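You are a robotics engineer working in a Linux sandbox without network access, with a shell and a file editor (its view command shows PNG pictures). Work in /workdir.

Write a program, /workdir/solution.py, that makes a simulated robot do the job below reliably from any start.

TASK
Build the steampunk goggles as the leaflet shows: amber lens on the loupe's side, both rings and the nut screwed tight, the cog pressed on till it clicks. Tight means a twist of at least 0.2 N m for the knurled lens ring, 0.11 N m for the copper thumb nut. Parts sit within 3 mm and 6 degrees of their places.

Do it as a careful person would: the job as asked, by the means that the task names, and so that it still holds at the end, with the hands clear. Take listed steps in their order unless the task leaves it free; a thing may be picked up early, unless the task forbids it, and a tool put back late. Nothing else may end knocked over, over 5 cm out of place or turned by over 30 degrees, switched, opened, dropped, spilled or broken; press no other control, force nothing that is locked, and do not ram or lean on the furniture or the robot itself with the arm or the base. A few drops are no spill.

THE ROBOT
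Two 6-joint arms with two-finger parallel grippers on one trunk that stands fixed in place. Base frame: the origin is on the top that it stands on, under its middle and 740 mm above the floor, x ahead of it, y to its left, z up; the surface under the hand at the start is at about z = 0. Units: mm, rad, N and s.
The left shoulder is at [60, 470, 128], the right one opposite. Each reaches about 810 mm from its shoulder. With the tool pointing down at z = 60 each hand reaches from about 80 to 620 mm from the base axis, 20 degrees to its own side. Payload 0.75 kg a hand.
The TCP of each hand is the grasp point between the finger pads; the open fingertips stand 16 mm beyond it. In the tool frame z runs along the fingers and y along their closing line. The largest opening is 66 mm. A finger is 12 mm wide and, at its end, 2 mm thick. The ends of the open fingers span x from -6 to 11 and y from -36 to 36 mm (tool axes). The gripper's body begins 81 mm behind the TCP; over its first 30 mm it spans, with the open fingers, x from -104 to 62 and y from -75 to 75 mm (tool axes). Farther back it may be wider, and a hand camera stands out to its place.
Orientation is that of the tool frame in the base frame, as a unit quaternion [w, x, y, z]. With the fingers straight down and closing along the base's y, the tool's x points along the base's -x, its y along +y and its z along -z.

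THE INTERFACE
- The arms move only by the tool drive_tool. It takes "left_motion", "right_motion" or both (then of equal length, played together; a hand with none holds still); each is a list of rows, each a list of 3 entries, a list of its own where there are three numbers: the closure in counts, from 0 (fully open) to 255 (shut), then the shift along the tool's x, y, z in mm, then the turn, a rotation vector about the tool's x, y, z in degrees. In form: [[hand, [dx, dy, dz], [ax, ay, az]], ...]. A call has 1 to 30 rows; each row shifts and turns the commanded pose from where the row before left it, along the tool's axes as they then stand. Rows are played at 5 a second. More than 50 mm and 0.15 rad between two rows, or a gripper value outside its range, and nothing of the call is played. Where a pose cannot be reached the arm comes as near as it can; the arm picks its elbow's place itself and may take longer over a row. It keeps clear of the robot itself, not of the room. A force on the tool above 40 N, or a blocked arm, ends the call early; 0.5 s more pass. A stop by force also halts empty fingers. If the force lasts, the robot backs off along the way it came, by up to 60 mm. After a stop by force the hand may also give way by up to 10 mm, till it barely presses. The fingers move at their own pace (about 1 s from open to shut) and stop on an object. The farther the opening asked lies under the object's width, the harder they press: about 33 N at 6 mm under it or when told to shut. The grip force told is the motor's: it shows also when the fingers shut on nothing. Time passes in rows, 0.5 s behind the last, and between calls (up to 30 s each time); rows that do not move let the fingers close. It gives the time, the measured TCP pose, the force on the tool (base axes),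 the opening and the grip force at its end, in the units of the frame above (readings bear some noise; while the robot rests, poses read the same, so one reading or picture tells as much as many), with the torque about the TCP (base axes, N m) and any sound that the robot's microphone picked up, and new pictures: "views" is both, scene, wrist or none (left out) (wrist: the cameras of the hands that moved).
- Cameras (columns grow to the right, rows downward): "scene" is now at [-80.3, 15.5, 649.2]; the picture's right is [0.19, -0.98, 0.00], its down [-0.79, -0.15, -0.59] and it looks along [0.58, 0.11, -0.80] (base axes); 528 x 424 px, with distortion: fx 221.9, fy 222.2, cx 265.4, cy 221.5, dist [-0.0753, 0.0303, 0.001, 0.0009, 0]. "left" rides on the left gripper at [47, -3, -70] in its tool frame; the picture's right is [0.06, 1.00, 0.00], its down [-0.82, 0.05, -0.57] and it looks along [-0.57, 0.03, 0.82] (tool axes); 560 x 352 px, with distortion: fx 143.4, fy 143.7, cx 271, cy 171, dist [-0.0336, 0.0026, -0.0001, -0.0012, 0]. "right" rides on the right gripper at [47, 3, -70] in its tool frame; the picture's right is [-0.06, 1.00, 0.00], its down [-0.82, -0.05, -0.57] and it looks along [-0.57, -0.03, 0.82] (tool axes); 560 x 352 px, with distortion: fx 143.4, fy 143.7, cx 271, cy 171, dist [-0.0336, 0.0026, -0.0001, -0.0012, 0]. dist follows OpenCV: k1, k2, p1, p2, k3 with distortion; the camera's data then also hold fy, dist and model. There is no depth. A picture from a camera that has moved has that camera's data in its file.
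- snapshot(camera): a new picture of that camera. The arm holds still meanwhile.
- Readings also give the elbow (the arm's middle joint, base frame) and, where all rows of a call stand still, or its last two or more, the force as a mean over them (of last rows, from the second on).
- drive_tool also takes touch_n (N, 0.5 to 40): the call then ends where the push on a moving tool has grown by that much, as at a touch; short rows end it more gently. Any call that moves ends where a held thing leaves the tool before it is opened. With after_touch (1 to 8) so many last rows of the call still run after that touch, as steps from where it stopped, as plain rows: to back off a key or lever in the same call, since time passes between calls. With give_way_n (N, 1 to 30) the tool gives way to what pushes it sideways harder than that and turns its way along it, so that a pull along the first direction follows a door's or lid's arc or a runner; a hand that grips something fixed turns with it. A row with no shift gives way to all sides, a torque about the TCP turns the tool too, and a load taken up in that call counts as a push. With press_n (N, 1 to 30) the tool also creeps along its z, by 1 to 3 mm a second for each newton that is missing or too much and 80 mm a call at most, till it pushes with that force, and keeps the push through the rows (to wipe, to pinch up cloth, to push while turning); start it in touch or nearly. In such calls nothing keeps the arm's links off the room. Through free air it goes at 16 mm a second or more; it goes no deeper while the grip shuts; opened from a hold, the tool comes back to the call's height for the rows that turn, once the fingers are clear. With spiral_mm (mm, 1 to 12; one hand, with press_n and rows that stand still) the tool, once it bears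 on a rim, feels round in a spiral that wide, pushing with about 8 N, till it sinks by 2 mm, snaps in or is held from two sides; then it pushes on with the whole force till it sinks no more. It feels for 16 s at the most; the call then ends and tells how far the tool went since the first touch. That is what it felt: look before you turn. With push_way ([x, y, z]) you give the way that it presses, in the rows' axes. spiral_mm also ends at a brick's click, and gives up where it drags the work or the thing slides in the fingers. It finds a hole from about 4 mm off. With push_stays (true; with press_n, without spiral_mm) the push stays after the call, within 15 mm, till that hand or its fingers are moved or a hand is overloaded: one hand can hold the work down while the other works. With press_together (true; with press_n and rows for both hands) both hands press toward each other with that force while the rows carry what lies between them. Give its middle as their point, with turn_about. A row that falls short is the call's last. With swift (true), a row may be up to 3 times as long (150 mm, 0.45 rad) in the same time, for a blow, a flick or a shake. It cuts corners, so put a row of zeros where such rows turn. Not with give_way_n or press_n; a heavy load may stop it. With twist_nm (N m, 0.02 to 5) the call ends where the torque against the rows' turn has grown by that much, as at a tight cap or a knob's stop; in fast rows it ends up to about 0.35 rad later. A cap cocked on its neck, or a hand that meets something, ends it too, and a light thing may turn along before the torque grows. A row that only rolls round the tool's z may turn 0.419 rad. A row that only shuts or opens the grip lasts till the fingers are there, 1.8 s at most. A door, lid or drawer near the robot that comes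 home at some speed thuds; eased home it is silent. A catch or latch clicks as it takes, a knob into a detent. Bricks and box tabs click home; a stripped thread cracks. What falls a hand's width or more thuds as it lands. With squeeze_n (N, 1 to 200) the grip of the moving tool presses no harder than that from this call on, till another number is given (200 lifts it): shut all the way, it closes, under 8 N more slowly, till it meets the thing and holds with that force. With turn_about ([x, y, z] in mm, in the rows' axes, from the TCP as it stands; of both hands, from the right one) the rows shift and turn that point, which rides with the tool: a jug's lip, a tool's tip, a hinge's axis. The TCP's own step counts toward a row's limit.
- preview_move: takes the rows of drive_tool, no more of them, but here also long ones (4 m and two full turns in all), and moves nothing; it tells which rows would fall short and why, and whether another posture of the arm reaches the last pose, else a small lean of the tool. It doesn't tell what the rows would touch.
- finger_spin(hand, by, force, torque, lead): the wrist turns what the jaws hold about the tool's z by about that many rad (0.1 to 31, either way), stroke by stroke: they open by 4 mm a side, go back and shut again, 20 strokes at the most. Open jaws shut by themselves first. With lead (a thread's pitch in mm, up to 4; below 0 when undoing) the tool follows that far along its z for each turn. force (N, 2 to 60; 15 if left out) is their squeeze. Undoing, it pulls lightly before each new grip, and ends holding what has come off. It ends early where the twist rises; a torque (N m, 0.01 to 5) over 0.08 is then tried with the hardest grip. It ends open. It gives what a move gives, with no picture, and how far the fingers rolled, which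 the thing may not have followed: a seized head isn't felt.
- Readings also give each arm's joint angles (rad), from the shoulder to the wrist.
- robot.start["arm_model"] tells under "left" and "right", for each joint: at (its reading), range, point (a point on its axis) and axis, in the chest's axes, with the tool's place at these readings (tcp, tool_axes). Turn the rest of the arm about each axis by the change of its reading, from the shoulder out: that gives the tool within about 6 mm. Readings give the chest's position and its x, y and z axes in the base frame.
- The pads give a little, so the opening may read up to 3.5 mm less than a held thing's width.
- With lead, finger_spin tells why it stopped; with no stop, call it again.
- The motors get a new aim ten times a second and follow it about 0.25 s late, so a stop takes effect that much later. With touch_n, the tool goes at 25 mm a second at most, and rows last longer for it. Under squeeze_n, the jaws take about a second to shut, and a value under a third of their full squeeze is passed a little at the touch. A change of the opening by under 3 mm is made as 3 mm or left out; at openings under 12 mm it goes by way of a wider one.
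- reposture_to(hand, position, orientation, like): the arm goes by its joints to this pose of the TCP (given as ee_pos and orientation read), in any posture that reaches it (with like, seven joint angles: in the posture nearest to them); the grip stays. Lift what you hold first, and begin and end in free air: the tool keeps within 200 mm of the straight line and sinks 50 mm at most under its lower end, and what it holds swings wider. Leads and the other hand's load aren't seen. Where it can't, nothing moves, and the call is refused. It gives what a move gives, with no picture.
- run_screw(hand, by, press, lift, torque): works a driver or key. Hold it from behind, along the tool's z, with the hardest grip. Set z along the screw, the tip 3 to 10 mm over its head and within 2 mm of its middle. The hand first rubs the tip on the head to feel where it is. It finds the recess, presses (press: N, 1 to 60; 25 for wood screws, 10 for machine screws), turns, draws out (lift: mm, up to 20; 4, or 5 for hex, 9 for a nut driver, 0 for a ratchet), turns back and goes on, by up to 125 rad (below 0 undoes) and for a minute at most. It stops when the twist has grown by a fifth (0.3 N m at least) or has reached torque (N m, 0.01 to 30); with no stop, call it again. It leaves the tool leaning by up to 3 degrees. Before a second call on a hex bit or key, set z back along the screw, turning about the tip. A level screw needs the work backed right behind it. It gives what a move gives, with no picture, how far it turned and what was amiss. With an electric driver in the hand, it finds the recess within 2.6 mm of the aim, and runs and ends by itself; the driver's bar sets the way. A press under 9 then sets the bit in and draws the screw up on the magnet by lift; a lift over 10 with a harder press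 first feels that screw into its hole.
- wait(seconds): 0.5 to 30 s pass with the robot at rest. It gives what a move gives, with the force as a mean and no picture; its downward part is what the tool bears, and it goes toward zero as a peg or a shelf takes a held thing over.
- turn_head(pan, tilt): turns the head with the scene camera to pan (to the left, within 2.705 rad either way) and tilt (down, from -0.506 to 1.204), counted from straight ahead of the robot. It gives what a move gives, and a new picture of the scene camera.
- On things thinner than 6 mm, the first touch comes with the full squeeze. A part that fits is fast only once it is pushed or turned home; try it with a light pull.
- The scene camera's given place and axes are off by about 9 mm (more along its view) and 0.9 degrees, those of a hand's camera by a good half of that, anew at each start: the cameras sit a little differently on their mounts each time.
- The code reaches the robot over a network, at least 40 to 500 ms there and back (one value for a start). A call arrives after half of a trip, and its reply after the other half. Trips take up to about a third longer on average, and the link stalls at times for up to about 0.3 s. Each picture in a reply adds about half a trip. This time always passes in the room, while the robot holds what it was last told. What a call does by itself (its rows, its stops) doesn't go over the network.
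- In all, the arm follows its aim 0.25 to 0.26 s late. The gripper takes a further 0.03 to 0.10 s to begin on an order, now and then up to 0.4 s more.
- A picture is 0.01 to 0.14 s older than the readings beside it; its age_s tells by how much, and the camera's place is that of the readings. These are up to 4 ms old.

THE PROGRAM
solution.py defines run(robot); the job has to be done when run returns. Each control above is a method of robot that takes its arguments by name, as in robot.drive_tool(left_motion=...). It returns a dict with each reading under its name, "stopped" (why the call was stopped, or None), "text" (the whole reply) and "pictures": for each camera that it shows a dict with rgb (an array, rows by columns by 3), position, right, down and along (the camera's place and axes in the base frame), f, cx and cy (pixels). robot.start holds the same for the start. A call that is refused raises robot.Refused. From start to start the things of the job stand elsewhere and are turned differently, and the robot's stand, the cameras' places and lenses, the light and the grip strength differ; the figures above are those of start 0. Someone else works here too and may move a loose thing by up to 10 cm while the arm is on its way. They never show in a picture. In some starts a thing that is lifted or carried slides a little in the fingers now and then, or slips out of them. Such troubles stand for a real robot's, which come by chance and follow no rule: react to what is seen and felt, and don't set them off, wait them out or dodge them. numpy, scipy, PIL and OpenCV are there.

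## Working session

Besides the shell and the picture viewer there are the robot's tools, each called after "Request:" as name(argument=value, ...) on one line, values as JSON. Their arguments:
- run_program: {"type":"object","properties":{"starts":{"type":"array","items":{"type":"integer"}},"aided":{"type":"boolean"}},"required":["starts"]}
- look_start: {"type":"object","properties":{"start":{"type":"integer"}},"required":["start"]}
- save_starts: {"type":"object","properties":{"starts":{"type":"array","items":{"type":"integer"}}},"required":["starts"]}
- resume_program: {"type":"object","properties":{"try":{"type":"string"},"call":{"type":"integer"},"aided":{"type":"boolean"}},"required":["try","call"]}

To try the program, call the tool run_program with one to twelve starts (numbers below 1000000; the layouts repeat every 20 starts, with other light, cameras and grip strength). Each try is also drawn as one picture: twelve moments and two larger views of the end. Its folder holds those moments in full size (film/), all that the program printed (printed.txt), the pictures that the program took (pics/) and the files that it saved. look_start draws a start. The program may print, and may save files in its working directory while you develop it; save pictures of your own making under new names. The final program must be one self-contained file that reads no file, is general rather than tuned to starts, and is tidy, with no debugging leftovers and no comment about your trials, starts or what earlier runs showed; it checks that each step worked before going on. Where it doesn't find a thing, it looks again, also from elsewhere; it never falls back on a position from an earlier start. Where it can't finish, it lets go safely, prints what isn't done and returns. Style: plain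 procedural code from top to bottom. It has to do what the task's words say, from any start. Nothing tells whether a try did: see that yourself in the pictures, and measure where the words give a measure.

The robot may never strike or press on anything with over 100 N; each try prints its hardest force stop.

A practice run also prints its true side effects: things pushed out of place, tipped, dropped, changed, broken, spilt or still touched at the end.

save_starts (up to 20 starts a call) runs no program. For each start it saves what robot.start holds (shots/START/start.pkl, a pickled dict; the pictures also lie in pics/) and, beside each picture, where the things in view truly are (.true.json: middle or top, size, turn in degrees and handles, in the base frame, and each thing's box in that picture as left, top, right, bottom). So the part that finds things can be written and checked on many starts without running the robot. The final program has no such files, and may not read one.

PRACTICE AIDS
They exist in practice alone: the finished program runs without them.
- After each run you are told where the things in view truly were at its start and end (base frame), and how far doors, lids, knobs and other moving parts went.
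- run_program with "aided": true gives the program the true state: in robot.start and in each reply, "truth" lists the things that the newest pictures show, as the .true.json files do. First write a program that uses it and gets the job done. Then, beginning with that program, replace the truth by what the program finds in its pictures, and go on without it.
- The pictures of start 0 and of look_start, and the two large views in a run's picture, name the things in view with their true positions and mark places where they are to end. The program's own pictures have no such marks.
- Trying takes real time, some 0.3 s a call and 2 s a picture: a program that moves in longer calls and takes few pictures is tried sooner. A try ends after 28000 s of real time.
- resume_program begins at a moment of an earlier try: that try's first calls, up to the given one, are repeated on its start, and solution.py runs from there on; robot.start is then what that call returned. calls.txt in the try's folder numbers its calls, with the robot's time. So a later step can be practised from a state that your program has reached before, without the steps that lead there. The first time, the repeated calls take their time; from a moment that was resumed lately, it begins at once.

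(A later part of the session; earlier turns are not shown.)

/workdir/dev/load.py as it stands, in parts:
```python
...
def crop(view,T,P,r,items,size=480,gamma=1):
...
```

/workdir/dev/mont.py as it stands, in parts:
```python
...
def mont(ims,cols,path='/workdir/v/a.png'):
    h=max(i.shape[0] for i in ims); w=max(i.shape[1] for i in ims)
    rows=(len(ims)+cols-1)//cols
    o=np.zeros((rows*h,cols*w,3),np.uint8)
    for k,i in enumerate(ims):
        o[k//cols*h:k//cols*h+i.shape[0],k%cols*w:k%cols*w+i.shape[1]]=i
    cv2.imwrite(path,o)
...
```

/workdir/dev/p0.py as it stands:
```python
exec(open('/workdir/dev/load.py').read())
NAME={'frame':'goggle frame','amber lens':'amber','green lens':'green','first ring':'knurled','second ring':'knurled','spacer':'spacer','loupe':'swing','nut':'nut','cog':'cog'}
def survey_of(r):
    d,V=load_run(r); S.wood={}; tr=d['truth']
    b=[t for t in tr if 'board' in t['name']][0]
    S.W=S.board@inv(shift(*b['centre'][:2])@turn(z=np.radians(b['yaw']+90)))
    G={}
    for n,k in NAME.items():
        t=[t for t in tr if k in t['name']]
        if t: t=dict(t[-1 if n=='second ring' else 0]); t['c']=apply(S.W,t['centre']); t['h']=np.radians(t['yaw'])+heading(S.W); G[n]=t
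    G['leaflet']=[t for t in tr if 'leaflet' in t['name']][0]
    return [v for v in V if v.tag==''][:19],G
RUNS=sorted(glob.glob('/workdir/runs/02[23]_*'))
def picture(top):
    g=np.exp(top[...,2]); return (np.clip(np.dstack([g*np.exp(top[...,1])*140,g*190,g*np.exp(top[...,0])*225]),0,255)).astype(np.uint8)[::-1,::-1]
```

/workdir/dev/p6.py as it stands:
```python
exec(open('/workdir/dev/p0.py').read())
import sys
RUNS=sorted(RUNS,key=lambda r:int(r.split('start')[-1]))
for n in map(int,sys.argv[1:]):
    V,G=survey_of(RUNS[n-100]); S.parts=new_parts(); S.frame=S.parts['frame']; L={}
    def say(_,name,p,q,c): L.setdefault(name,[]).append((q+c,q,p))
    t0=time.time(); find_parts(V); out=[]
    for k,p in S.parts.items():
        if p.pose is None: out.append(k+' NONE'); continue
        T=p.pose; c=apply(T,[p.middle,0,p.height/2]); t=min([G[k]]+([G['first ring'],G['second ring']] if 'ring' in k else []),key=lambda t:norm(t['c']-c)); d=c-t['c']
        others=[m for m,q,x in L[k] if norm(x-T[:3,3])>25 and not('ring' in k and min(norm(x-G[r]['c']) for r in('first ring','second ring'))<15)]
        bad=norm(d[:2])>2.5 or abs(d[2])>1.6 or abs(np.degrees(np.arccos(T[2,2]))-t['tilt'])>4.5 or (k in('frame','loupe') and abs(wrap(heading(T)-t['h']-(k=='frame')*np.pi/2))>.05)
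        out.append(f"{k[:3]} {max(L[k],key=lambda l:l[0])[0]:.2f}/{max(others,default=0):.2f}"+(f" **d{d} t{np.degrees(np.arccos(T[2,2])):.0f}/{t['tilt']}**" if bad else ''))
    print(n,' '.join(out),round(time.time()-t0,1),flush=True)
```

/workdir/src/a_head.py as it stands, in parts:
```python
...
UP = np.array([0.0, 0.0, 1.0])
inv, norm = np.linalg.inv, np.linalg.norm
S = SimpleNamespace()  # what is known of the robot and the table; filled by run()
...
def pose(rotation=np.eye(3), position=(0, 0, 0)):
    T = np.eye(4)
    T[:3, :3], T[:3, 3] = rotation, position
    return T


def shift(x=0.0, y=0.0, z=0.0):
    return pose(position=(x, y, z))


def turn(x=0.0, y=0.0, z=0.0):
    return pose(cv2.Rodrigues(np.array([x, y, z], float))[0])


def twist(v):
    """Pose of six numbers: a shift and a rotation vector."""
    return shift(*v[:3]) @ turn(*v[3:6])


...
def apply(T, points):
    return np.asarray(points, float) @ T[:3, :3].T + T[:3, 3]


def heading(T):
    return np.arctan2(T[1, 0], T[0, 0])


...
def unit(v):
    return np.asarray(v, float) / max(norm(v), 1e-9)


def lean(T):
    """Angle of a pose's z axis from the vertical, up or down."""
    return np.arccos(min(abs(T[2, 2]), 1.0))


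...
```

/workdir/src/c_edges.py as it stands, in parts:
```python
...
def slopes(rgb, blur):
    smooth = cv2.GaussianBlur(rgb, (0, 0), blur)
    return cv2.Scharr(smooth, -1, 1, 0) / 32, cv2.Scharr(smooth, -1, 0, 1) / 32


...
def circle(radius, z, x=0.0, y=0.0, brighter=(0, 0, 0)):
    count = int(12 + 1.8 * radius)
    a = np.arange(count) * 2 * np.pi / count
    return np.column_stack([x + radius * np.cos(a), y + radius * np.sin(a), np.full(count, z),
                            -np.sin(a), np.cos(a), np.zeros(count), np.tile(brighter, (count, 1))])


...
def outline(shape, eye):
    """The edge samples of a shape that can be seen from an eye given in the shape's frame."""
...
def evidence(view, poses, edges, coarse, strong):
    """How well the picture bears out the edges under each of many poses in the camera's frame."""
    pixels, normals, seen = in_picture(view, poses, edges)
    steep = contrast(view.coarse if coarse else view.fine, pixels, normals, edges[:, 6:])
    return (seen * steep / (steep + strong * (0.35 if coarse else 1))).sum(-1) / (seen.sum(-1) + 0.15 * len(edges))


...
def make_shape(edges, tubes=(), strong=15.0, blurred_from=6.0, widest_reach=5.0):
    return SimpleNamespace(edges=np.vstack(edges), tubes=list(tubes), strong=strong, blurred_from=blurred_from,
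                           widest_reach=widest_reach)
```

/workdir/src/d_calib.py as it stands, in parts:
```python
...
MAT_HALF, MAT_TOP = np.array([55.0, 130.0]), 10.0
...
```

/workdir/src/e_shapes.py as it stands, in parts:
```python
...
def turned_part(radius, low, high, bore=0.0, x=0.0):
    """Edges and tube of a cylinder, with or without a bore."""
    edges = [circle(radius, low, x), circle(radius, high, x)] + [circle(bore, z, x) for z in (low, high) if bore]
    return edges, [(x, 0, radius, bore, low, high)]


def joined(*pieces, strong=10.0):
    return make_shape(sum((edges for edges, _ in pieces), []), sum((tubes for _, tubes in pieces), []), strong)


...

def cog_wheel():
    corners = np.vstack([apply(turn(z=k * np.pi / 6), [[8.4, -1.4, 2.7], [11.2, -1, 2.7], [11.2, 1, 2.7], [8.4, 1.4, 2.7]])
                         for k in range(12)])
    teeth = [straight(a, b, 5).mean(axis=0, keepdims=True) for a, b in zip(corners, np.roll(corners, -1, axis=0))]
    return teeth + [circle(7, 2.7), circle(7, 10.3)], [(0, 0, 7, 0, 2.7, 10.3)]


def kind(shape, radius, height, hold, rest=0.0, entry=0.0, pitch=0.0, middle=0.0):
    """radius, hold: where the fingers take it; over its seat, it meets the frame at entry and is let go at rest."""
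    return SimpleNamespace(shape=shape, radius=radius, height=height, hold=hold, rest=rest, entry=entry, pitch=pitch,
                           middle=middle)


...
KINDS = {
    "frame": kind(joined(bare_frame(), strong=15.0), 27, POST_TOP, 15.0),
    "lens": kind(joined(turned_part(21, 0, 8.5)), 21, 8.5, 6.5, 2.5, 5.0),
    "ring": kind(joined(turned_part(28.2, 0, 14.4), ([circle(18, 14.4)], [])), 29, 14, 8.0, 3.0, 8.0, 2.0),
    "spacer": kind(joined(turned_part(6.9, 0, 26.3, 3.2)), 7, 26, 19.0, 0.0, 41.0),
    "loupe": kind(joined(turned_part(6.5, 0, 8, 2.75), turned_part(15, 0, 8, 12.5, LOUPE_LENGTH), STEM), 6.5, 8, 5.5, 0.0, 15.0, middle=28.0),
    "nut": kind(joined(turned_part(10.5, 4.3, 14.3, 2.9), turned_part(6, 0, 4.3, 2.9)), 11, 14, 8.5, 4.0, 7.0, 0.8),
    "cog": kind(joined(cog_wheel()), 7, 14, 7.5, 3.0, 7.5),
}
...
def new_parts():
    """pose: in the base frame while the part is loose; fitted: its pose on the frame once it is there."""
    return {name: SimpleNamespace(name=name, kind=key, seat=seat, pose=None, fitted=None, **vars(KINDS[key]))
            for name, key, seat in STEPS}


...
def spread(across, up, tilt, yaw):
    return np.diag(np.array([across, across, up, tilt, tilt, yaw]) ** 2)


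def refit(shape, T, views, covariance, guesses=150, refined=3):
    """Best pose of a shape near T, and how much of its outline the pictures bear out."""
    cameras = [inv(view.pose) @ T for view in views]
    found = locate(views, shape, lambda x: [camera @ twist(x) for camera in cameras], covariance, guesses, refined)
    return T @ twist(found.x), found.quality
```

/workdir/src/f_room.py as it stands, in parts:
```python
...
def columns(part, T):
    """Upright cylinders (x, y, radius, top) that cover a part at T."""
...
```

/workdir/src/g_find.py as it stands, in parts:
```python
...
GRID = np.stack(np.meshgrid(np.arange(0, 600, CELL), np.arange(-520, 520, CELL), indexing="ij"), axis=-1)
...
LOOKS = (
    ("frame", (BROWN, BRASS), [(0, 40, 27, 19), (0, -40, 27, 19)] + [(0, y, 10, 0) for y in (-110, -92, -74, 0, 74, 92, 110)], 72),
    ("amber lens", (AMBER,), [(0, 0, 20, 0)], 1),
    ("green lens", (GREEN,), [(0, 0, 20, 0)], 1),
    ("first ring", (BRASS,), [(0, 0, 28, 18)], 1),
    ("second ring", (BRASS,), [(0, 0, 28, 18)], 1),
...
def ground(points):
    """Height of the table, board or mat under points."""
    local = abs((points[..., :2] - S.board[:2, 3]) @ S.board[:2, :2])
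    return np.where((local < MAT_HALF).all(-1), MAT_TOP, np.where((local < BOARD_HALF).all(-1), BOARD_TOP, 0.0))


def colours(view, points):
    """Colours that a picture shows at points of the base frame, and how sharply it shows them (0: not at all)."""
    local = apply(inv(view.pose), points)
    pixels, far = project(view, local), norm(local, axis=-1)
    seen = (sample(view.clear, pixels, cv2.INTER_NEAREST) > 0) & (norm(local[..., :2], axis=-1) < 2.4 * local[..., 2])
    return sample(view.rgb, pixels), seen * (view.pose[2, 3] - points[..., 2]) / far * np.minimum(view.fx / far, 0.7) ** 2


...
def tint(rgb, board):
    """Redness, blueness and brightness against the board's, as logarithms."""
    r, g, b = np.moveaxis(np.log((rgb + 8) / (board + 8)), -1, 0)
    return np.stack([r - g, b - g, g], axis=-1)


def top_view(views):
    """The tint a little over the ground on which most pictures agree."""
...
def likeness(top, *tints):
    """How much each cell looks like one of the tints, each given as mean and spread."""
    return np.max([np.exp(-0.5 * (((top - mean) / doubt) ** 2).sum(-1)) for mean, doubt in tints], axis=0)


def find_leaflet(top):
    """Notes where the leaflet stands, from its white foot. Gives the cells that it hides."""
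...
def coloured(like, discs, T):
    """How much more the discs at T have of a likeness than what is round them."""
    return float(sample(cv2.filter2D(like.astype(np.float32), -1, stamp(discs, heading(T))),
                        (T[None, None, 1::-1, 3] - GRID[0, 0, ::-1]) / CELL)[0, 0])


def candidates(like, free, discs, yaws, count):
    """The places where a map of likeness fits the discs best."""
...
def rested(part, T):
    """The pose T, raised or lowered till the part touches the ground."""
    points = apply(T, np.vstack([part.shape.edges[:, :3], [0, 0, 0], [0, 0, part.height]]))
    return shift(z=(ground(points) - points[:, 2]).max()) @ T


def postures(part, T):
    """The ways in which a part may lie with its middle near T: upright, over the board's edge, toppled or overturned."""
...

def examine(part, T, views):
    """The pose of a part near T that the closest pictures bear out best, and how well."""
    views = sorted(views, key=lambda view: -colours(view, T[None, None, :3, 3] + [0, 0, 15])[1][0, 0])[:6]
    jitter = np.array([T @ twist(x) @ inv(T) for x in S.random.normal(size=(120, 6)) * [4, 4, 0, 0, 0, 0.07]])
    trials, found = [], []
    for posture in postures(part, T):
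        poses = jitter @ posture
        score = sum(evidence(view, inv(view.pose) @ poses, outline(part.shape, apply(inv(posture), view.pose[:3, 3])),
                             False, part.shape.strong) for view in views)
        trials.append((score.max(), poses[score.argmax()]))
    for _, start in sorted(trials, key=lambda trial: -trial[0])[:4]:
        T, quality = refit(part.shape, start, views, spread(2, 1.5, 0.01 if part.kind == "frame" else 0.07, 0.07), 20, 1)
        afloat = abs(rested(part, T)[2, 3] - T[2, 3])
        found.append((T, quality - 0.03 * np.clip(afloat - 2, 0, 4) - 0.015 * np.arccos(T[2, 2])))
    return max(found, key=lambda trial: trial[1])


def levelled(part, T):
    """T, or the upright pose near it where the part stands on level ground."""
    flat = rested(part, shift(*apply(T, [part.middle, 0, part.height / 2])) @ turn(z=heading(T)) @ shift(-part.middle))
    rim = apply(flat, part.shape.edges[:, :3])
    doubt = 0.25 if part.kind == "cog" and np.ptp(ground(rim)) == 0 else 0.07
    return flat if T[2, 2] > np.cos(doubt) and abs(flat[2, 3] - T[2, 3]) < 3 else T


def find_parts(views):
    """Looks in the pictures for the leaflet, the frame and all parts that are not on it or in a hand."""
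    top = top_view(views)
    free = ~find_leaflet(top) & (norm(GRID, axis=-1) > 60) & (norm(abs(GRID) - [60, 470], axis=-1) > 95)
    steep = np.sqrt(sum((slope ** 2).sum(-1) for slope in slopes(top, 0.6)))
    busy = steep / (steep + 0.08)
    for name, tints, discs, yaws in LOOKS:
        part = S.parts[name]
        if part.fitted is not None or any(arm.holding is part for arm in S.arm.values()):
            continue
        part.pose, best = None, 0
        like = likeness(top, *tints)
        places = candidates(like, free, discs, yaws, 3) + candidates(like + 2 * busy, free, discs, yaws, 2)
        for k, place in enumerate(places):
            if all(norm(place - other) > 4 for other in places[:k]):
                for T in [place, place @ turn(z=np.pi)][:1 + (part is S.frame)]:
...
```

View /workdir/v/a.png

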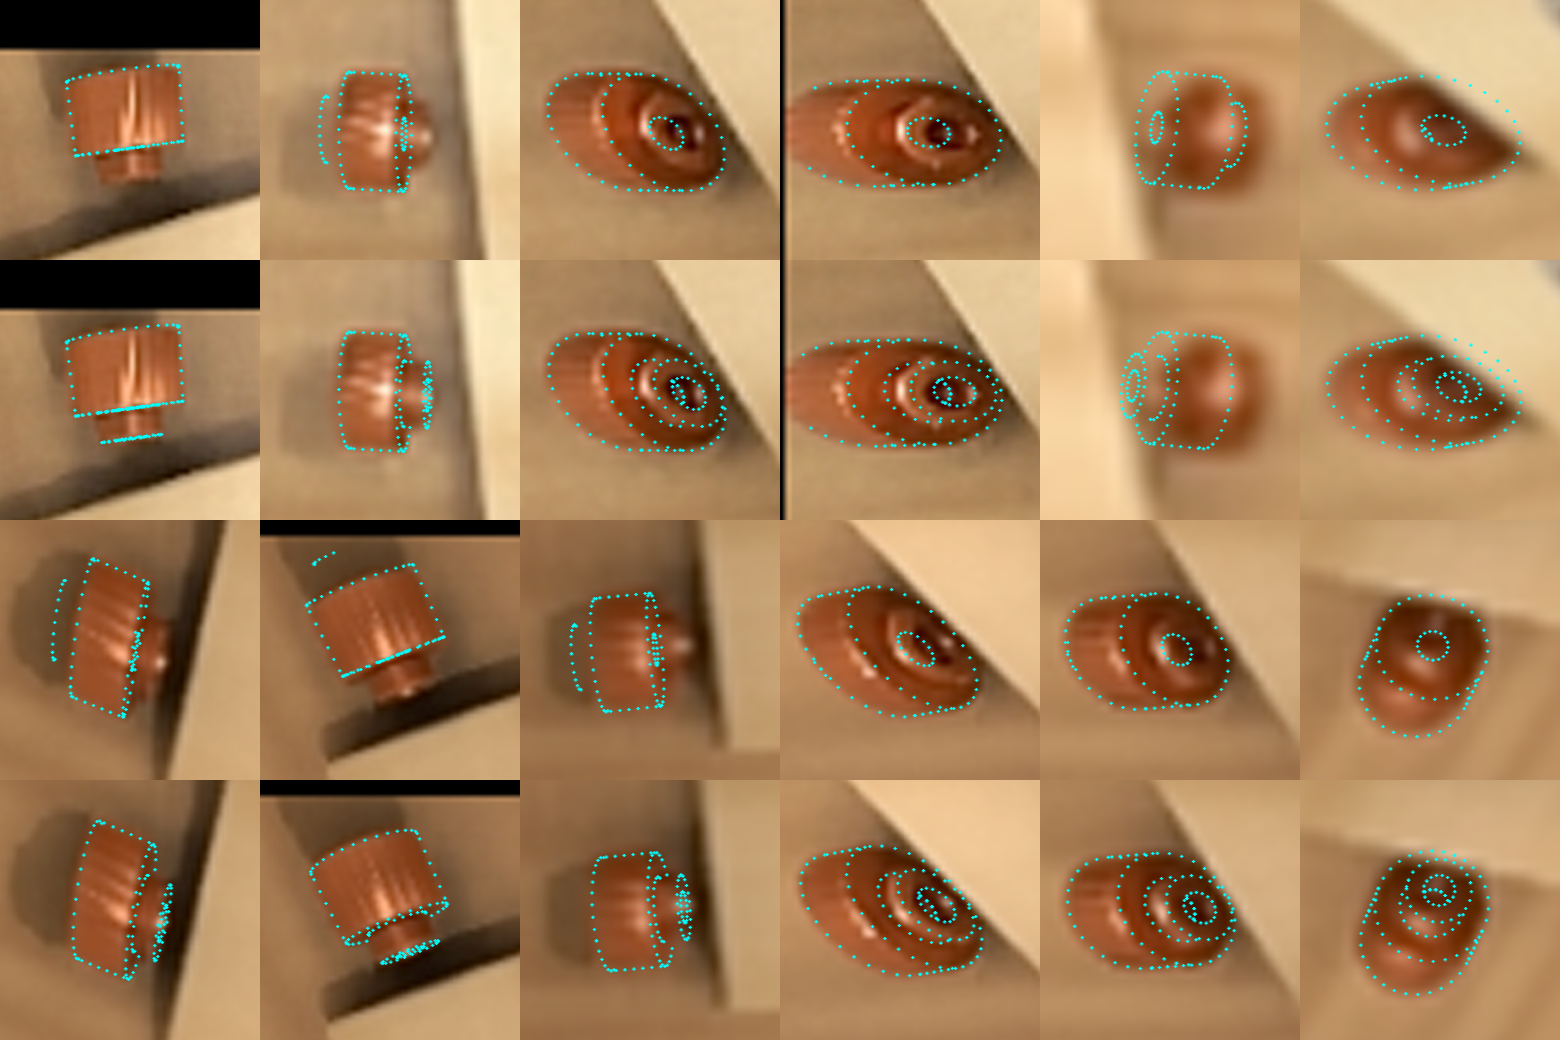

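```bash
cd /workdir; python3 - <<'E'
p='/workdir/src/g_find.py'; s=open(p).read()
i=s.index('def examine')
s=s[:i]+'''def examine(part, T, views):
    """The pose of a part near T that the closest pictures bear out best, and how well."""
    views = sorted(views, key=lambda view: -colours(view, T[None, None, :3, 3] + [0, 0, 15])[1][0, 0])[:6]
    jitter = np.array([T @ twist(x) @ inv(T) for x in S.random.normal(size=(120, 6)) * [4, 4, 0, 0, 0, 0.07]])
    trials, found = [], []
    for posture in postures(part, T):
        poses = jitter @ posture
        score = sum(evidence(view, inv(view.pose) @ poses, outline(part.shape, apply(inv(posture), view.pose[:3, 3])),
                             False, part.shape.strong) for view in views) / len(views)
        trials.append((score.max(), poses[score.argmax()], np.median(score)))
    for _, start, chance in sorted(trials, key=lambda trial: -trial[0])[:4]:
        T, quality = refit(part.shape, start, views, spread(2, 1.5, 0.01 if part.kind == "frame" else 0.07, 0.07), 20, 1)
        afloat = abs(rested(part, T)[2, 3] - T[2, 3])
        found.append((quality - 0.03 * np.clip(afloat - 2, 0, 4) - 0.015 * np.arccos(T[2, 2]), T, chance))
    quality, T, chance = max(found, key=lambda trial: trial[0])
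    if part.kind == "nut" and lean(T) > 1:
        T = max((T, T @ shift(z=18.6) @ turn(y=np.pi)), key=lambda way: redness(views, apply(way, circle(3, 2)[:, :3])))
    return T, quality - 0.6 * max(chance - 0.25, 0)


def redness(views, points):
    return sum((tint(rgb, 0)[..., 0] * weight).sum() for rgb, weight in (colours(view, points[None]) for view in views))


def levelled(part, T):
    """T, or the upright pose near it where the part stands on level ground."""
    flat = rested(part, shift(*apply(T, [part.middle, 0, part.height / 2])) @ turn(z=heading(T)) @ shift(-part.middle))
    rim = apply(flat, part.shape.edges[:, :3])
    doubt = 0.25 if np.ptp(ground(rim)) == 0 else 0.07
    return flat if T[2, 2] > np.cos(doubt) and abs(flat[2, 3] - T[2, 3]) < 2.5 else T


def find_parts(views):
    """Looks in the pictures for the leaflet, the frame and all parts that are not on it or in a hand."""
    top = top_view(views)
    free = ~find_leaflet(top) & (norm(GRID, axis=-1) > 60) & (norm(abs(GRID) - [60, 470], axis=-1) > 95)
    steep = np.sqrt(sum((slope ** 2).sum(-1) for slope in slopes(top, 0.8)))
    busy, mat = steep / (steep + 0.08), ground(GRID) == MAT_TOP
    bare = mat * likeness(top, (np.median(top[mat], axis=0), (0.08, 0.08, 0.17)))
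    for name, tints, discs, yaws in LOOKS:
        part = S.parts[name]
        if part.fitted is not None or any(arm.holding is part for arm in S.arm.values()):
            continue
        part.pose, best = None, 0.42
        like = likeness(top, *tints) * (1 - bare)
        places = candidates(like, free, discs, yaws, 3) + candidates(like + 2 * busy * (1 - bare), free, discs, yaws, 2)
        for k, place in enumerate(places):
            if all(norm(place - other) > 4 for other in places[:k]):
                for T in [place, place @ turn(z=np.pi)][:1 + (part is S.frame)]:
                    T, quality = examine(part, T, views)
                    merit = quality + 0.4 * coloured(like, discs, T @ shift(part.middle, 0, part.height / 2))
                    say('   ', name, T[:3, 3], round(quality, 2), round(merit - quality, 2))  # DEBUG
                    if merit > best:
                        part.pose, best = levelled(part, T), merit
        if part.pose is not None:
            for x, y, radius, _ in columns(part, part.pose):
                free &= norm(GRID - [x, y], axis=-1) > radius + 4
'''
open(p,'w').write(s)
E
(python3 dev/p6.py $(seq 100 109) > /tmp/a.txt &  python3 dev/p6.py $(seq 110 119) >/tmp/b.txt; wait); cat /tmp/a.txt /tmp/b.txt
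```

```text
100 fra 0.60/0.36 amb 0.64/0.24 gre 0.95/0.18 fir 0.65/0.16 sec 0.57/0.15 spa 0.61/0.40 lou 0.79/0.57 nut 0.90/0.24 cog 0.61/0.27 12.0
101 fra 0.60/0.17 amb 0.87/0.28 gre 0.88/0.19 fir 0.73/0.14 sec 0.68/0.15 spa 0.82/0.46 **d[0.36 0.04 0.  ] t0/5** lou 0.67/0.50 nut 0.58/0.23 cog 0.55/0.37 12.8
102 fra 0.66/0.34 amb 0.91/0.29 gre 0.86/0.21 fir 0.85/0.14 sec 0.74/0.14 spa 0.83/0.38 lou 0.57/0.33 nut 0.79/0.20 cog NONE 11.1
103 fra 0.53/0.18 amb 0.92/0.27 gre 0.84/0.21 fir 0.79/0.19 sec 0.66/0.18 spa 1.00/0.41 lou 0.70/0.48 nut 0.80/0.31 cog 0.80/0.51 **d[-194.46  230.41   -3.82] t80/0** 13.7
104 fra 0.64/0.33 amb 0.89/0.23 gre 0.96/0.19 fir 0.82/0.13 sec 0.80/0.15 spa 0.94/0.42 lou 0.60/0.29 nut 0.78/0.31 cog 0.51/0.40 **d[-172.8   215.55   -4.76] t83/0** 12.6
105 fra 0.60/0.30 amb 0.71/0.24 gre 0.81/0.24 fir 0.76/0.17 sec 0.61/0.17 spa 0.69/0.25 lou 0.60/0.45 nut 0.84/0.25 cog 0.71/0.42 **d[-86.52 -66.34  -4.23] t82/0** 12.1
106 fra 0.58/0.18 amb 0.92/0.24 gre 0.97/0.23 fir 0.86/0.17 sec 0.75/0.21 spa 0.93/0.45 lou 0.70/0.60 nut 0.79/0.20 cog 0.74/0.70 **d[-97.3  158.89   5.43] t81/0** 12.8
107 fra 0.48/0.23 amb 0.73/0.27 gre 0.98/0.24 fir 0.72/0.14 sec 0.60/0.14 spa 0.94/0.45 lou 0.58/0.45 nut 0.78/0.30 cog NONE 13.1
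108 fra 0.58/0.37 amb 0.97/0.24 gre 1.04/0.09 fir 0.78/0.12 sec 0.74/0.19 spa 0.86/0.43 lou 0.47/0.28 nut 0.78/0.26 **d[ 0.35 -2.66  0.  ] t0/0** cog 0.80/0.56 **d[-150.52  241.62   -3.72] t80/0** 13.2
109 fra 0.49/0.29 amb 0.87/0.24 gre 0.79/0.15 fir 0.88/0.00 sec 0.72/0.18 spa 0.62/0.28 lou 0.58/0.43 nut 0.62/0.35 cog 0.52/0.35 11.6
110 fra 0.63/0.34 amb 0.89/0.29 gre 0.99/0.09 fir 0.83/0.16 sec 0.76/0.15 spa 0.85/0.41 lou 0.70/0.48 nut 0.76/0.31 cog 0.52/0.36 11.8
111 fra 0.61/0.33 amb 0.88/0.26 gre 0.86/0.21 fir 0.81/0.12 sec 0.79/0.21 spa 0.93/0.34 lou 0.70/0.53 nut 0.71/0.28 cog 0.43/0.28 **d[ 2.08 -1.65  0.  ] t0/0** 12.7
112 fra 0.56/0.36 amb 0.76/0.21 gre 0.63/0.13 **d[-1.84 -2.48 -0.75] t0/0** fir 0.75/0.18 sec 0.67/0.17 spa 0.73/0.34 lou 0.59/0.48 nut 0.79/0.19 cog 0.44/0.31 12.3
113 fra 0.67/0.36 amb 0.99/0.34 gre 0.96/0.13 fir 0.82/0.17 sec 0.65/0.16 spa 0.91/0.36 lou 0.64/0.43 nut 0.88/0.22 cog 0.44/0.27 **d[ 2.54  0.14 -1.  ] t0/3** 12.3
114 fra 0.55/0.14 amb 0.88/0.22 gre 1.01/0.08 fir 0.85/0.18 sec 0.77/0.00 spa 0.80/0.40 lou 0.61/0.42 nut 0.86/0.24 cog 0.47/0.43 **d[-2.06  0.56 -1.  ] t0/5** 12.4
115 fra 0.60/0.42 amb 0.88/0.23 gre 0.88/0.15 **d[ 3.02 -0.11 -0.75] t0/0** fir 0.66/0.24 sec 0.62/0.17 spa 0.85/0.38 lou 0.71/0.57 nut 0.87/0.26 cog 0.56/0.35 12.7
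116 fra 0.61/0.31 amb 0.92/0.25 gre 0.79/0.25 fir 0.86/0.15 sec 0.74/0.18 spa 0.86/0.27 lou 0.65/0.50 nut 0.45/0.23 **d[-0.4   4.66  0.65] t94/90** cog NONE 13.7
117 fra 0.58/0.32 amb 1.01/0.27 gre 1.00/0.23 fir 0.82/0.12 sec 0.60/0.12 spa 0.87/0.42 lou 0.76/0.51 nut 0.97/0.27 cog 0.57/0.34 12.8
118 fra 0.51/0.23 amb 0.96/0.23 gre 0.86/0.14 fir 0.88/0.14 sec 0.84/0.17 spa 0.72/0.42 lou 0.57/0.51 nut 0.58/0.25 cog 0.54/0.28 13.6
119 fra 0.58/0.39 amb 0.89/0.26 gre 0.79/0.16 fir 0.76/0.00 sec 0.75/0.14 spa 0.73/0.21 lou 0.61/0.42 nut 0.75/0.20 **d[ 0.54 -0.17 -0.07] t16/21** cog 0.75/0.51 **d[-100.37  303.64   -3.28] t82/0** 14.4
```

```bash
cd /workdir; python3 - <<'E'
p='/workdir/src/g_find.py'; s=open(p).read()
s=s.replace(" for view in views) / len(views)\n        trials.append((score.max(), poses[score.argmax()], np.median(score)))"," for view in views)\n        trials.append((score.max(), poses[score.argmax()]))")
s=s.replace("for _, start, chance in","for _, start in").replace(", T, chance))",", T))").replace("quality, T, chance =","quality, T =").replace("quality - 0.6 * max(chance - 0.25, 0)","quality")
open(p,'w').write(s)
E
cat > dev/p8.py <<'E'
exec(open('/workdir/dev/p0.py').read())
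RUNS=sorted(RUNS,key=lambda r:int(r.split('start')[-1])); ims=[]
for n in (103,106,119,102,116):
    V,G=survey_of(RUNS[n-100]); S.parts=new_parts(); S.frame=S.parts['frame']
    def say(_,name,p,q,c):
        if name=='cog': print(n,p,q,c,apply(inv(S.board),p),G['cog']['c'])
    find_parts(V); p=S.parts['cog']; c=p.pose[:3,3]
    W=sorted(V, key=lambda view: -colours(view, c[None,None])[1][0, 0])[:6]
    ims+=[crop(v,np.eye(4),c,24,[(p.shape,p.pose)],260,.8) for v in W]
mont(ims,6)
E
python3 dev/p8.py
```

```text
103 [ 250.66 -231.85    8.65] 0.41 0.23 [ -20.16 -304.72    8.65] [ 252.13 -232.53   16.  ]
103 [50.78 -2.05 10.96] 0.67 0.13 [-225.61  -79.89   10.96] [ 252.13 -232.53   16.  ]
103 [169.72 424.15  -1.4 ] 0.31 0.01 [-117.14  349.1    -1.4 ] [ 252.13 -232.53   16.  ]
103 [413.07 125.54  11.32] 0.21 -0.0 [133.45  56.53  11.32] [ 252.13 -232.53   16.  ]
106 [ 174.2  -142.24    0.4 ] 0.32 0.23 [-118.  -121.5    0.4] [ 172.2  -141.75    7.  ]
106 [43.01 37.36 11.21] 0.6 0.08 [-248.6    58.53   11.21] [ 172.2  -141.75    7.  ]
106 [ 578.16 -118.6     1.  ] 0.28 0.07 [286.04 -99.19   1.  ] [ 172.2  -141.75    7.  ]
106 [67.88 18.26 11.31] 0.61 0.1 [-223.79   39.35   11.31] [ 172.2  -141.75    7.  ]
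119 [ 158.63 -282.06    9.66] 0.44 0.23 [ -70.07 -266.89    9.66] [ 158.7  -281.16   16.  ]
119 [51.63 21.04 11.33] 0.7 0.06 [-177.13   36.17   11.33] [ 158.7  -281.16   16.  ]
119 [593.33 183.12  12.8 ] 0.23 0.03 [364.53 198.37  12.8 ] [ 158.7  -281.16   16.  ]
119 [ 297.03 -322.91    7.98] 0.34 -0.0 [  68.35 -307.72    7.98] [ 158.7  -281.16   16.  ]
102 [ 131.76 -184.2     7.37] 0.36 0.16 [ -90.13 -219.04    7.37] [ 129.86 -182.18   16.  ]
102 [123.47  66.38  13.96] 0.35 -0.03 [-95.31  31.62  13.96] [ 129.86 -182.18   16.  ]
102 [124.68  54.53  17.39] 0.3 -0.02 [-94.24  19.76  17.39] [ 129.86 -182.18   16.  ]
102 [ -15.2  -372.33   11.29] 0.34 0.0 [-239.41 -405.33   11.29] [ 129.86 -182.18   16.  ]
102 [  69.14 -345.3     0.19] 0.32 0.0 [-154.75 -379.36    0.19] [ 129.86 -182.18   16.  ]
116 [ 117.51 -242.77    4.48] 0.41 0.12 [-101.4  -215.97    4.48] [ 108.91 -240.78   11.  ]
116 [606.04 157.05  11.67] 0.2 0.0 [386.48 184.65  11.67] [ 108.91 -240.78   11.  ]
116 [183.5  286.96  18.13] 0.2 0.03 [-36.27 313.86  18.13] [ 108.91 -240.78   11.  ]
116 [169.99 427.46  12.44] 0.46 -0.01 [-50.01 454.35  12.44] [ 108.91 -240.78   11.  ]
```

View /workdir/v/a.png

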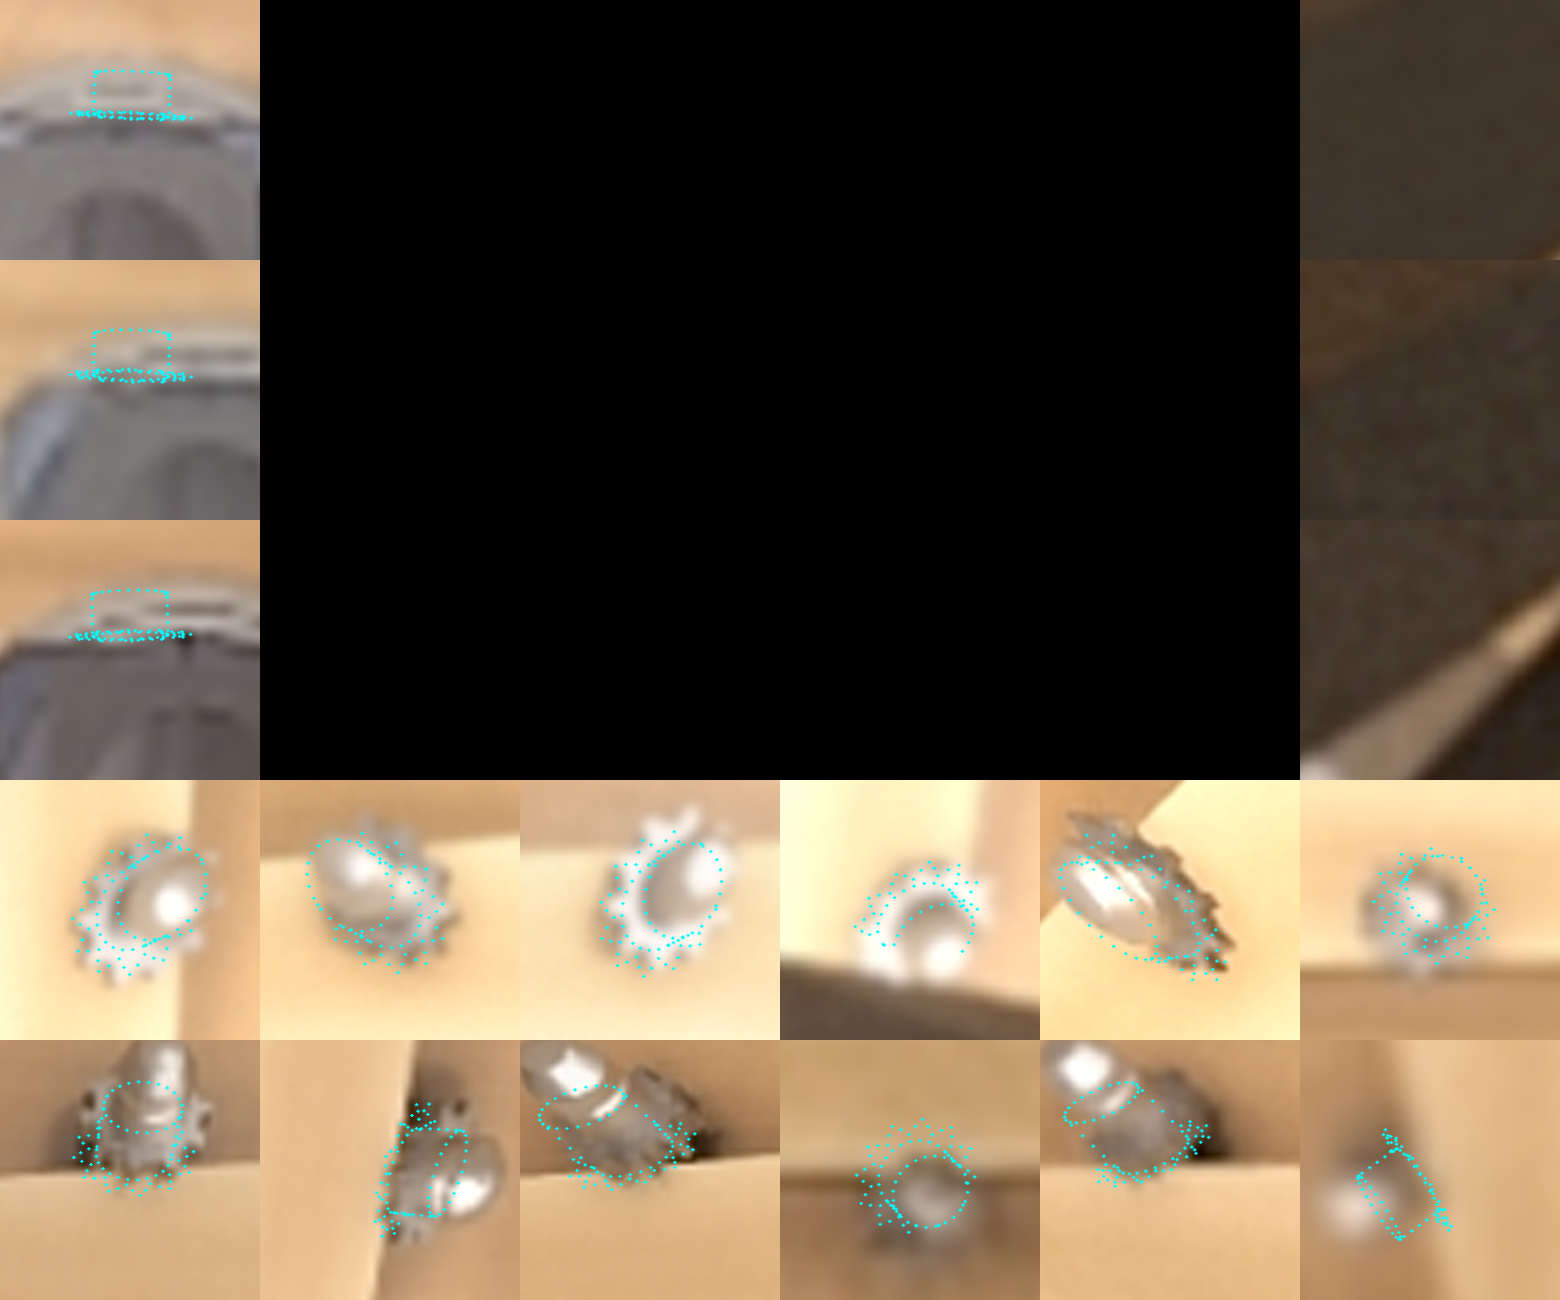

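```bash
cd /workdir; cat > dev/p9.py <<'E'
exec(open('/workdir/dev/p0.py').read())
RUNS=sorted(RUNS,key=lambda r:int(r.split('start')[-1])); C=[]
def dome(eye,zc,r,rz):
    sc=np.array([r,r,rz]); e=(eye-[0,0,zc])/sc; d=norm(e); n=e/d; u=unit(np.cross(n,UP+1e-6)); v=np.cross(n,u)
    a=np.arange(24)*np.pi/12; P=(n/d+np.sqrt(1-1/d**2)*(np.cos(a)[:,None]*u+np.sin(a)[:,None]*v))*sc+[0,0,zc]
    Tn=(-np.sin(a)[:,None]*u+np.cos(a)[:,None]*v)*sc
    return np.c_[P,Tn,np.zeros((24,3))][P[:,2]>10.3]
for n in (100,101,109,111,112,117,118,105):
    V,G=survey_of(RUNS[n-100]); c=G['cog']['c']; S.parts=new_parts(); p=S.parts['cog']
    T=shift(c[0],c[1],G['cog']['foot_top_z'][0])@turn(z=G['cog']['h'])
    for v in V[1:]:
        d=v.pose[:3,3]-c
        if colours(v,c[None,None])[1][0,0]>0 and norm(d)<330:
            e=apply(inv(T),v.pose[:3,3]); sh=make_shape([p.shape.edges,dome(e,10.3,6.3,3.7)],p.shape.tubes)
            C.append((d[2]/norm(d),crop(v,np.eye(4),c,20,[(sh,T)],260,.8)))
C.sort(key=lambda c:c[0]); print([round(c[0],2) for c in C])
mont([c[1] for c in C[:18]+C[-6:]],6)
E
python3 dev/p9.py
```

```text
[np.float64(0.54), np.float64(0.66), np.float64(0.66), np.float64(0.68), np.float64(0.68), np.float64(0.69), np.float64(0.69), np.float64(0.69), np.float64(0.7), np.float64(0.7), np.float64(0.72), np.float64(0.73), np.float64(0.74), np.float64(0.75), np.float64(0.76), np.float64(0.76), np.float64(0.76), np.float64(0.76), np.float64(0.77), np.float64(0.79), np.float64(0.81), np.float64(0.83), np.float64(0.84), np.float64(0.85), np.float64(0.87), np.float64(0.87), np.float64(0.87), np.float64(0.88), np.float64(0.9), np.float64(0.9), np.float64(0.91), np.float64(0.91), np.float64(0.91), np.float64(0.91), np.float64(0.92), np.float64(0.92), np.float64(0.92), np.float64(0.93),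 np.float64(0.94), np.float64(0.95), np.float64(0.95), np.float64(0.96), np.float64(0.97), np.float64(0.99), np.float64(0.99)]
```

View /workdir/v/a.png

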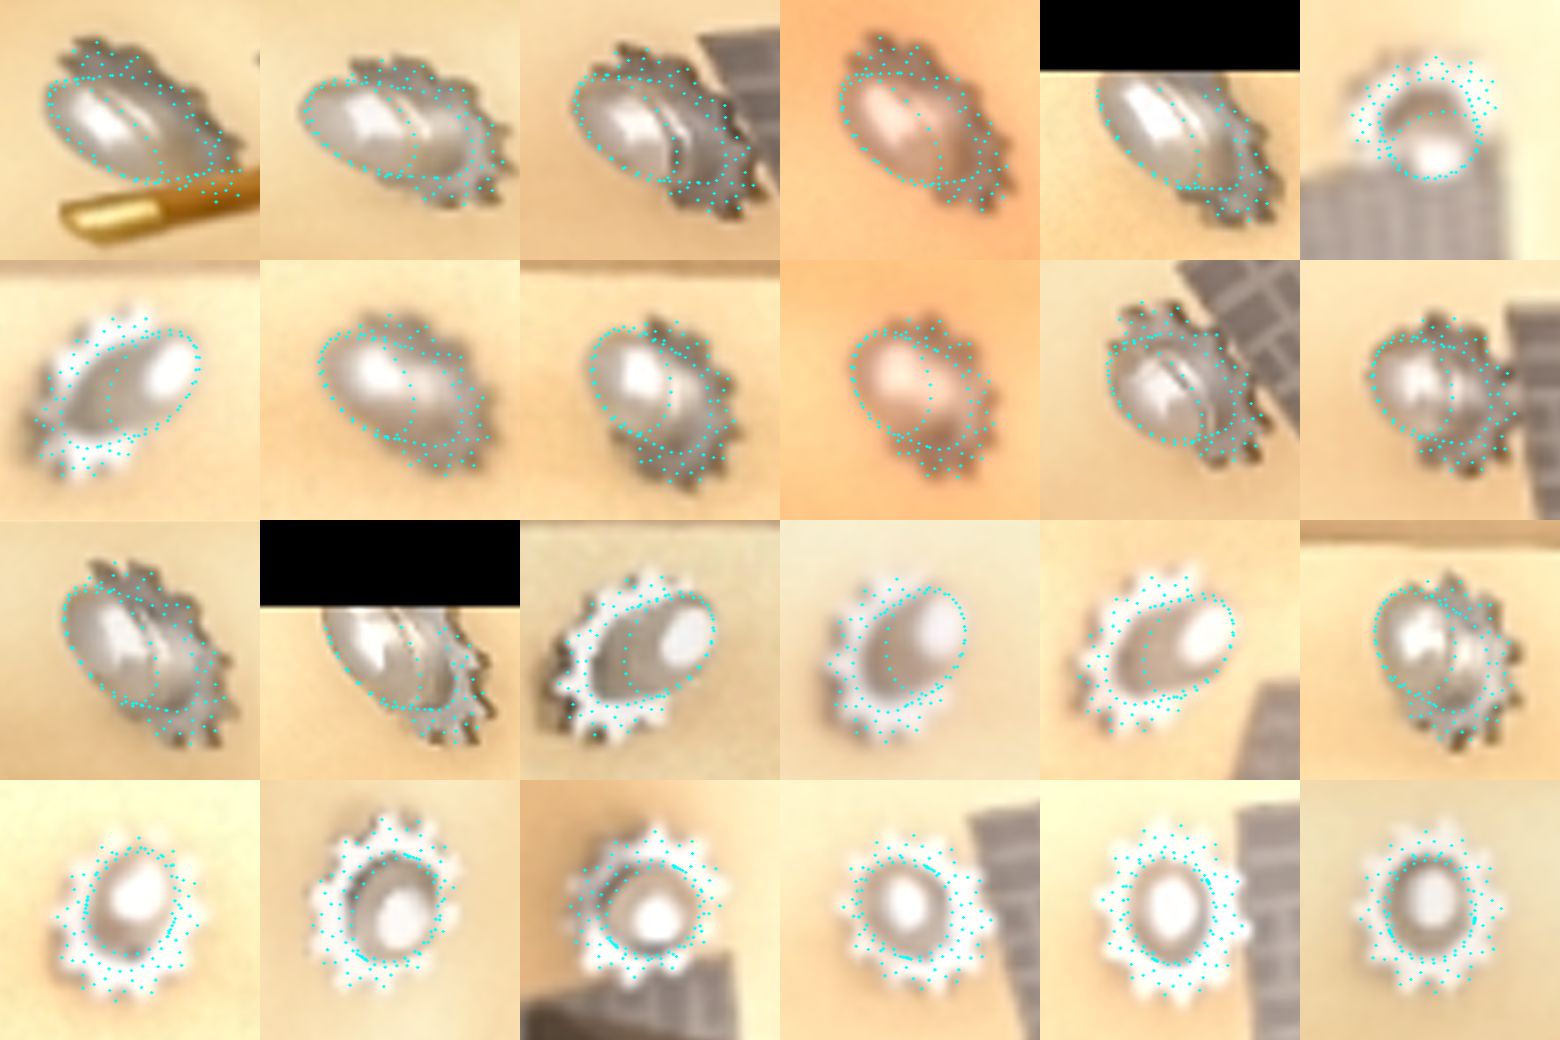

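```bash
cd /workdir; cat > dev/p10.py <<'E'
exec(open('/workdir/dev/p0.py').read())
RUNS=sorted(RUNS,key=lambda r:int(r.split('start')[-1])); R={}
hub=[circle(7, 2.7), circle(7, 10.3)]; tube=[(0,0,7,0,2.7,10.3)]
M={'teeth':KINDS['cog'].shape,'10.3':make_shape(hub+[circle(10.3,1.5)],tube,10),'10.8':make_shape(hub+[circle(10.8,1.5)],tube,10),
 'notop':make_shape([circle(7,2.7),circle(6.7,11),circle(10.5,1.5),circle(10.5,1.5)],[(0,0,7,0,2.7,11)],10)}
for n in range(100,120):
    V,G=survey_of(RUNS[n-100]); t=G['cog']; c=t['c']; S.parts=new_parts(); p=S.parts['cog']; S.frame=None
    for k,sh in M.items():
        p.shape=sh
        for j in range(2):
            T,q=examine(p,shift(c[0]+2-4*j,c[1]-2)@turn(z=j*.26),V[1:]); d=apply(T,[0,0,7])-c
            R.setdefault(k,[]).append([norm(d[:2]),d[2],np.degrees(np.arccos(T[2,2]))-t['tilt'],q])
for k,r in R.items():
    r=np.array(r); print(k,np.median(r,0),np.sort(r[:,0])[-6:],np.sort(abs(r[:,2]))[-8:],r[:,3].min(),r[32:34])
E
python3 dev/p10.py
```

```text
teeth [ 1.64 -0.2   3.64  0.39] [ 3.2   4.48  4.69  5.7  13.09 13.66] [10.48 10.56 11.43 15.44 75.89 77.46 89.86 89.94] 0.2955527685379368 [[ 4.48 -1.29 10.56  0.41]
 [ 4.69 -0.88 11.43  0.4 ]]
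10.3 [0.48 0.56 3.06 0.47] [1.8  1.83 2.6  3.42 4.21 4.25] [ 6.02  6.53  6.72  6.83  8.33 10.17 62.13 63.4 ] 0.34777308581794814 [[ 4.21 -0.21 63.4   0.36]
 [ 4.25 -0.05 62.13  0.35]]
10.8 [0.42 0.63 2.47 0.47] [2.45 2.58 2.58 2.62 3.14 4.46] [ 5.54  5.55  6.33  6.77  7.67 10.7  13.38 60.88] 0.3444888907432525 [[  2.58   0.66 -13.38   0.36]
 [  4.46  -0.06  60.88   0.34]]
notop [0.49 0.48 3.48 0.47] [ 1.46  1.56  1.58  4.35  4.63 13.23] [ 6.93  7.37  7.61 13.7  20.57 60.71 60.75 75.89] 0.35101541771928524 [[ 4.63  0.22 60.75  0.36]
 [ 4.35 -0.27 60.71  0.35]]
```

```bash
cd /workdir; python3 - <<'E'
p='/workdir/src/e_shapes.py'; s=open(p).read()
i=s.index('def cog_wheel'); j=s.index('def kind(')
s=s[:i]+s[j:]
s=s.replace('kind(joined(cog_wheel())','kind(joined(turned_part(7, 2.7, 10.3), ([circle(10.6, 1.5)], []))')
open(p,'w').write(s)
p='/workdir/src/g_find.py'; s=open(p).read()
s=s.replace("0.015 * np.arccos","0.03 * np.arccos").replace("norm(GRID, axis=-1) > 60","norm(GRID, axis=-1) > 80")
s=s.replace("T, quality = examine(part, T, views)","T, quality = examine(part, T, [view for view in views if view.hand])")
open(p,'w').write(s)
E
(python3 dev/p6.py $(seq 100 109) > /tmp/a.txt &  python3 dev/p6.py $(seq 110 119) >/tmp/b.txt; wait); cat /tmp/a.txt /tmp/b.txt
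```

```text
100 fra 0.64/0.36 amb 0.74/0.35 gre 1.06/0.18 fir 0.79/0.18 sec 0.78/0.16 spa 0.73/0.39 lou 0.91/0.70 nut 0.99/0.10 cog 0.83/0.21 10.9
101 fra 0.64/0.17 amb 0.97/0.37 gre 1.01/0.19 fir 0.82/0.00 sec 0.80/0.14 spa 0.94/0.44 **d[0.36 0.04 0.  ] t0/5** lou 0.83/0.57 nut 0.73/0.29 cog 0.72/0.42 11.8
102 fra 0.73/0.35 amb 1.02/0.33 gre 1.01/0.23 fir 0.92/0.14 sec 0.81/0.12 spa 0.98/0.42 lou 0.69/0.41 nut 0.88/0.31 cog 0.55/0.42 **d[ 1.16 -2.33 -2.03] t5/0** 10.5
103 fra 0.57/0.18 amb 1.04/0.37 gre 0.96/0.21 fir 0.87/0.21 sec 0.71/0.21 spa 1.10/0.38 lou 0.86/0.59 nut 0.86/0.39 cog 0.70/0.40 **d[-1.28 -0.88 -0.5 ] t7/0** 12.8
104 fra 0.69/0.33 amb 0.99/0.28 gre 1.04/0.20 fir 0.92/0.12 sec 0.87/0.16 spa 0.99/0.42 lou 0.70/0.32 nut 0.86/0.34 cog 0.66/0.46 11.9
105 fra 0.64/0.30 amb 0.88/0.27 gre 0.93/0.25 fir 0.84/0.17 sec 0.70/0.20 spa 0.82/0.27 lou 0.75/0.57 nut 0.91/0.35 cog 0.64/0.34 10.6
106 fra 0.63/0.20 amb 0.99/0.23 gre 1.05/0.24 fir 0.91/0.17 sec 0.84/0.21 spa 1.05/0.46 lou 0.83/0.68 nut 0.86/0.27 cog 0.65/0.39 11.0
107 fra 0.51/0.24 amb 0.84/0.31 gre 1.08/0.27 fir 0.86/0.13 sec 0.70/0.14 spa 1.04/0.39 lou 0.75/0.55 nut 0.84/0.33 cog 0.60/0.33 **d[ 0.53 -2.79  0.  ] t0/0** 12.0
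108 fra 0.62/0.36 amb 1.06/0.32 gre 1.03/0.13 fir 0.89/0.12 sec 0.81/0.17 spa 1.00/0.26 lou 0.54/0.25 nut 0.85/0.28 cog 0.76/0.45 12.5
109 fra 0.53/0.30 amb 1.00/0.29 gre 0.95/0.14 **d[ 0.23  0.6  -1.46] t7/1** fir 0.95/0.00 sec 0.83/0.17 spa 0.73/0.31 lou 0.74/0.49 nut 0.74/0.04 cog 0.72/0.27 10.5
110 fra 0.68/0.35 amb 0.97/0.37 gre 1.00/0.12 fir 0.92/0.17 sec 0.86/0.16 spa 0.98/0.43 lou 0.85/0.58 nut 0.87/0.41 cog 0.69/0.45 10.5
111 fra 0.66/0.33 amb 0.99/0.32 gre 1.01/0.27 fir 0.93/0.14 sec 0.89/0.21 spa 1.03/0.47 lou 0.85/0.58 nut 0.83/0.40 cog 0.61/0.48 **d[ 0.91 -3.34  0.  ] t0/0** 12.0
112 fra 0.61/0.38 amb 0.86/0.27 gre 0.75/0.15 **d[ 1.73  0.18 -3.99] t10/0** fir 0.77/0.11 sec 0.76/0.17 spa 0.87/0.39 lou 0.73/0.54 nut 0.88/0.30 cog 0.70/0.32 11.6
113 fra 0.73/0.38 amb 1.07/0.37 gre 1.09/0.09 fir 0.88/0.17 sec 0.77/0.15 spa 1.02/0.45 lou 0.82/0.51 nut 0.96/0.30 cog 0.68/0.15 11.3
114 fra 0.57/0.14 amb 0.96/0.31 gre 1.02/0.11 fir 0.93/0.16 sec 0.83/0.00 spa 0.94/0.37 lou 0.73/0.47 **d[-0.69 -0.16  1.19] t5/0** nut 0.94/0.34 cog 0.65/0.48 **d[-1.5   0.21 -1.  ] t0/5** 11.4
115 fra 0.65/0.43 amb 0.97/0.32 gre 0.95/0.13 fir 0.86/0.23 sec 0.76/0.17 spa 0.99/0.41 lou 0.83/0.67 nut 0.95/0.30 cog 0.76/0.28 11.6
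116 fra 0.63/0.31 amb 1.00/0.27 gre 0.90/0.27 fir 0.92/0.15 sec 0.87/0.20 spa 0.97/0.32 lou 0.79/0.55 nut 0.65/0.29 **d[ 0.13 -1.88 -0.16] t84/90** cog 0.43/0.35 **d[ 4.18 -1.74  0.08] t90/29** 11.8
117 fra 0.64/0.31 amb 1.06/0.34 gre 1.06/0.23 fir 0.90/0.12 sec 0.77/0.10 spa 0.98/0.44 lou 0.90/0.60 nut 1.01/0.33 cog 0.78/0.49 10.8
118 fra 0.55/0.24 amb 1.03/0.30 gre 0.96/0.13 fir 0.96/0.18 sec 0.96/0.19 spa 0.86/0.46 lou 0.75/0.66 nut 0.72/0.32 cog 0.77/0.27 11.2
119 fra 0.64/0.40 amb 0.98/0.38 gre 0.91/0.23 fir 0.84/0.22 sec 0.80/0.00 spa 0.84/0.25 lou 0.71/0.51 nut 0.81/0.24 cog 0.74/0.42 12.9
```

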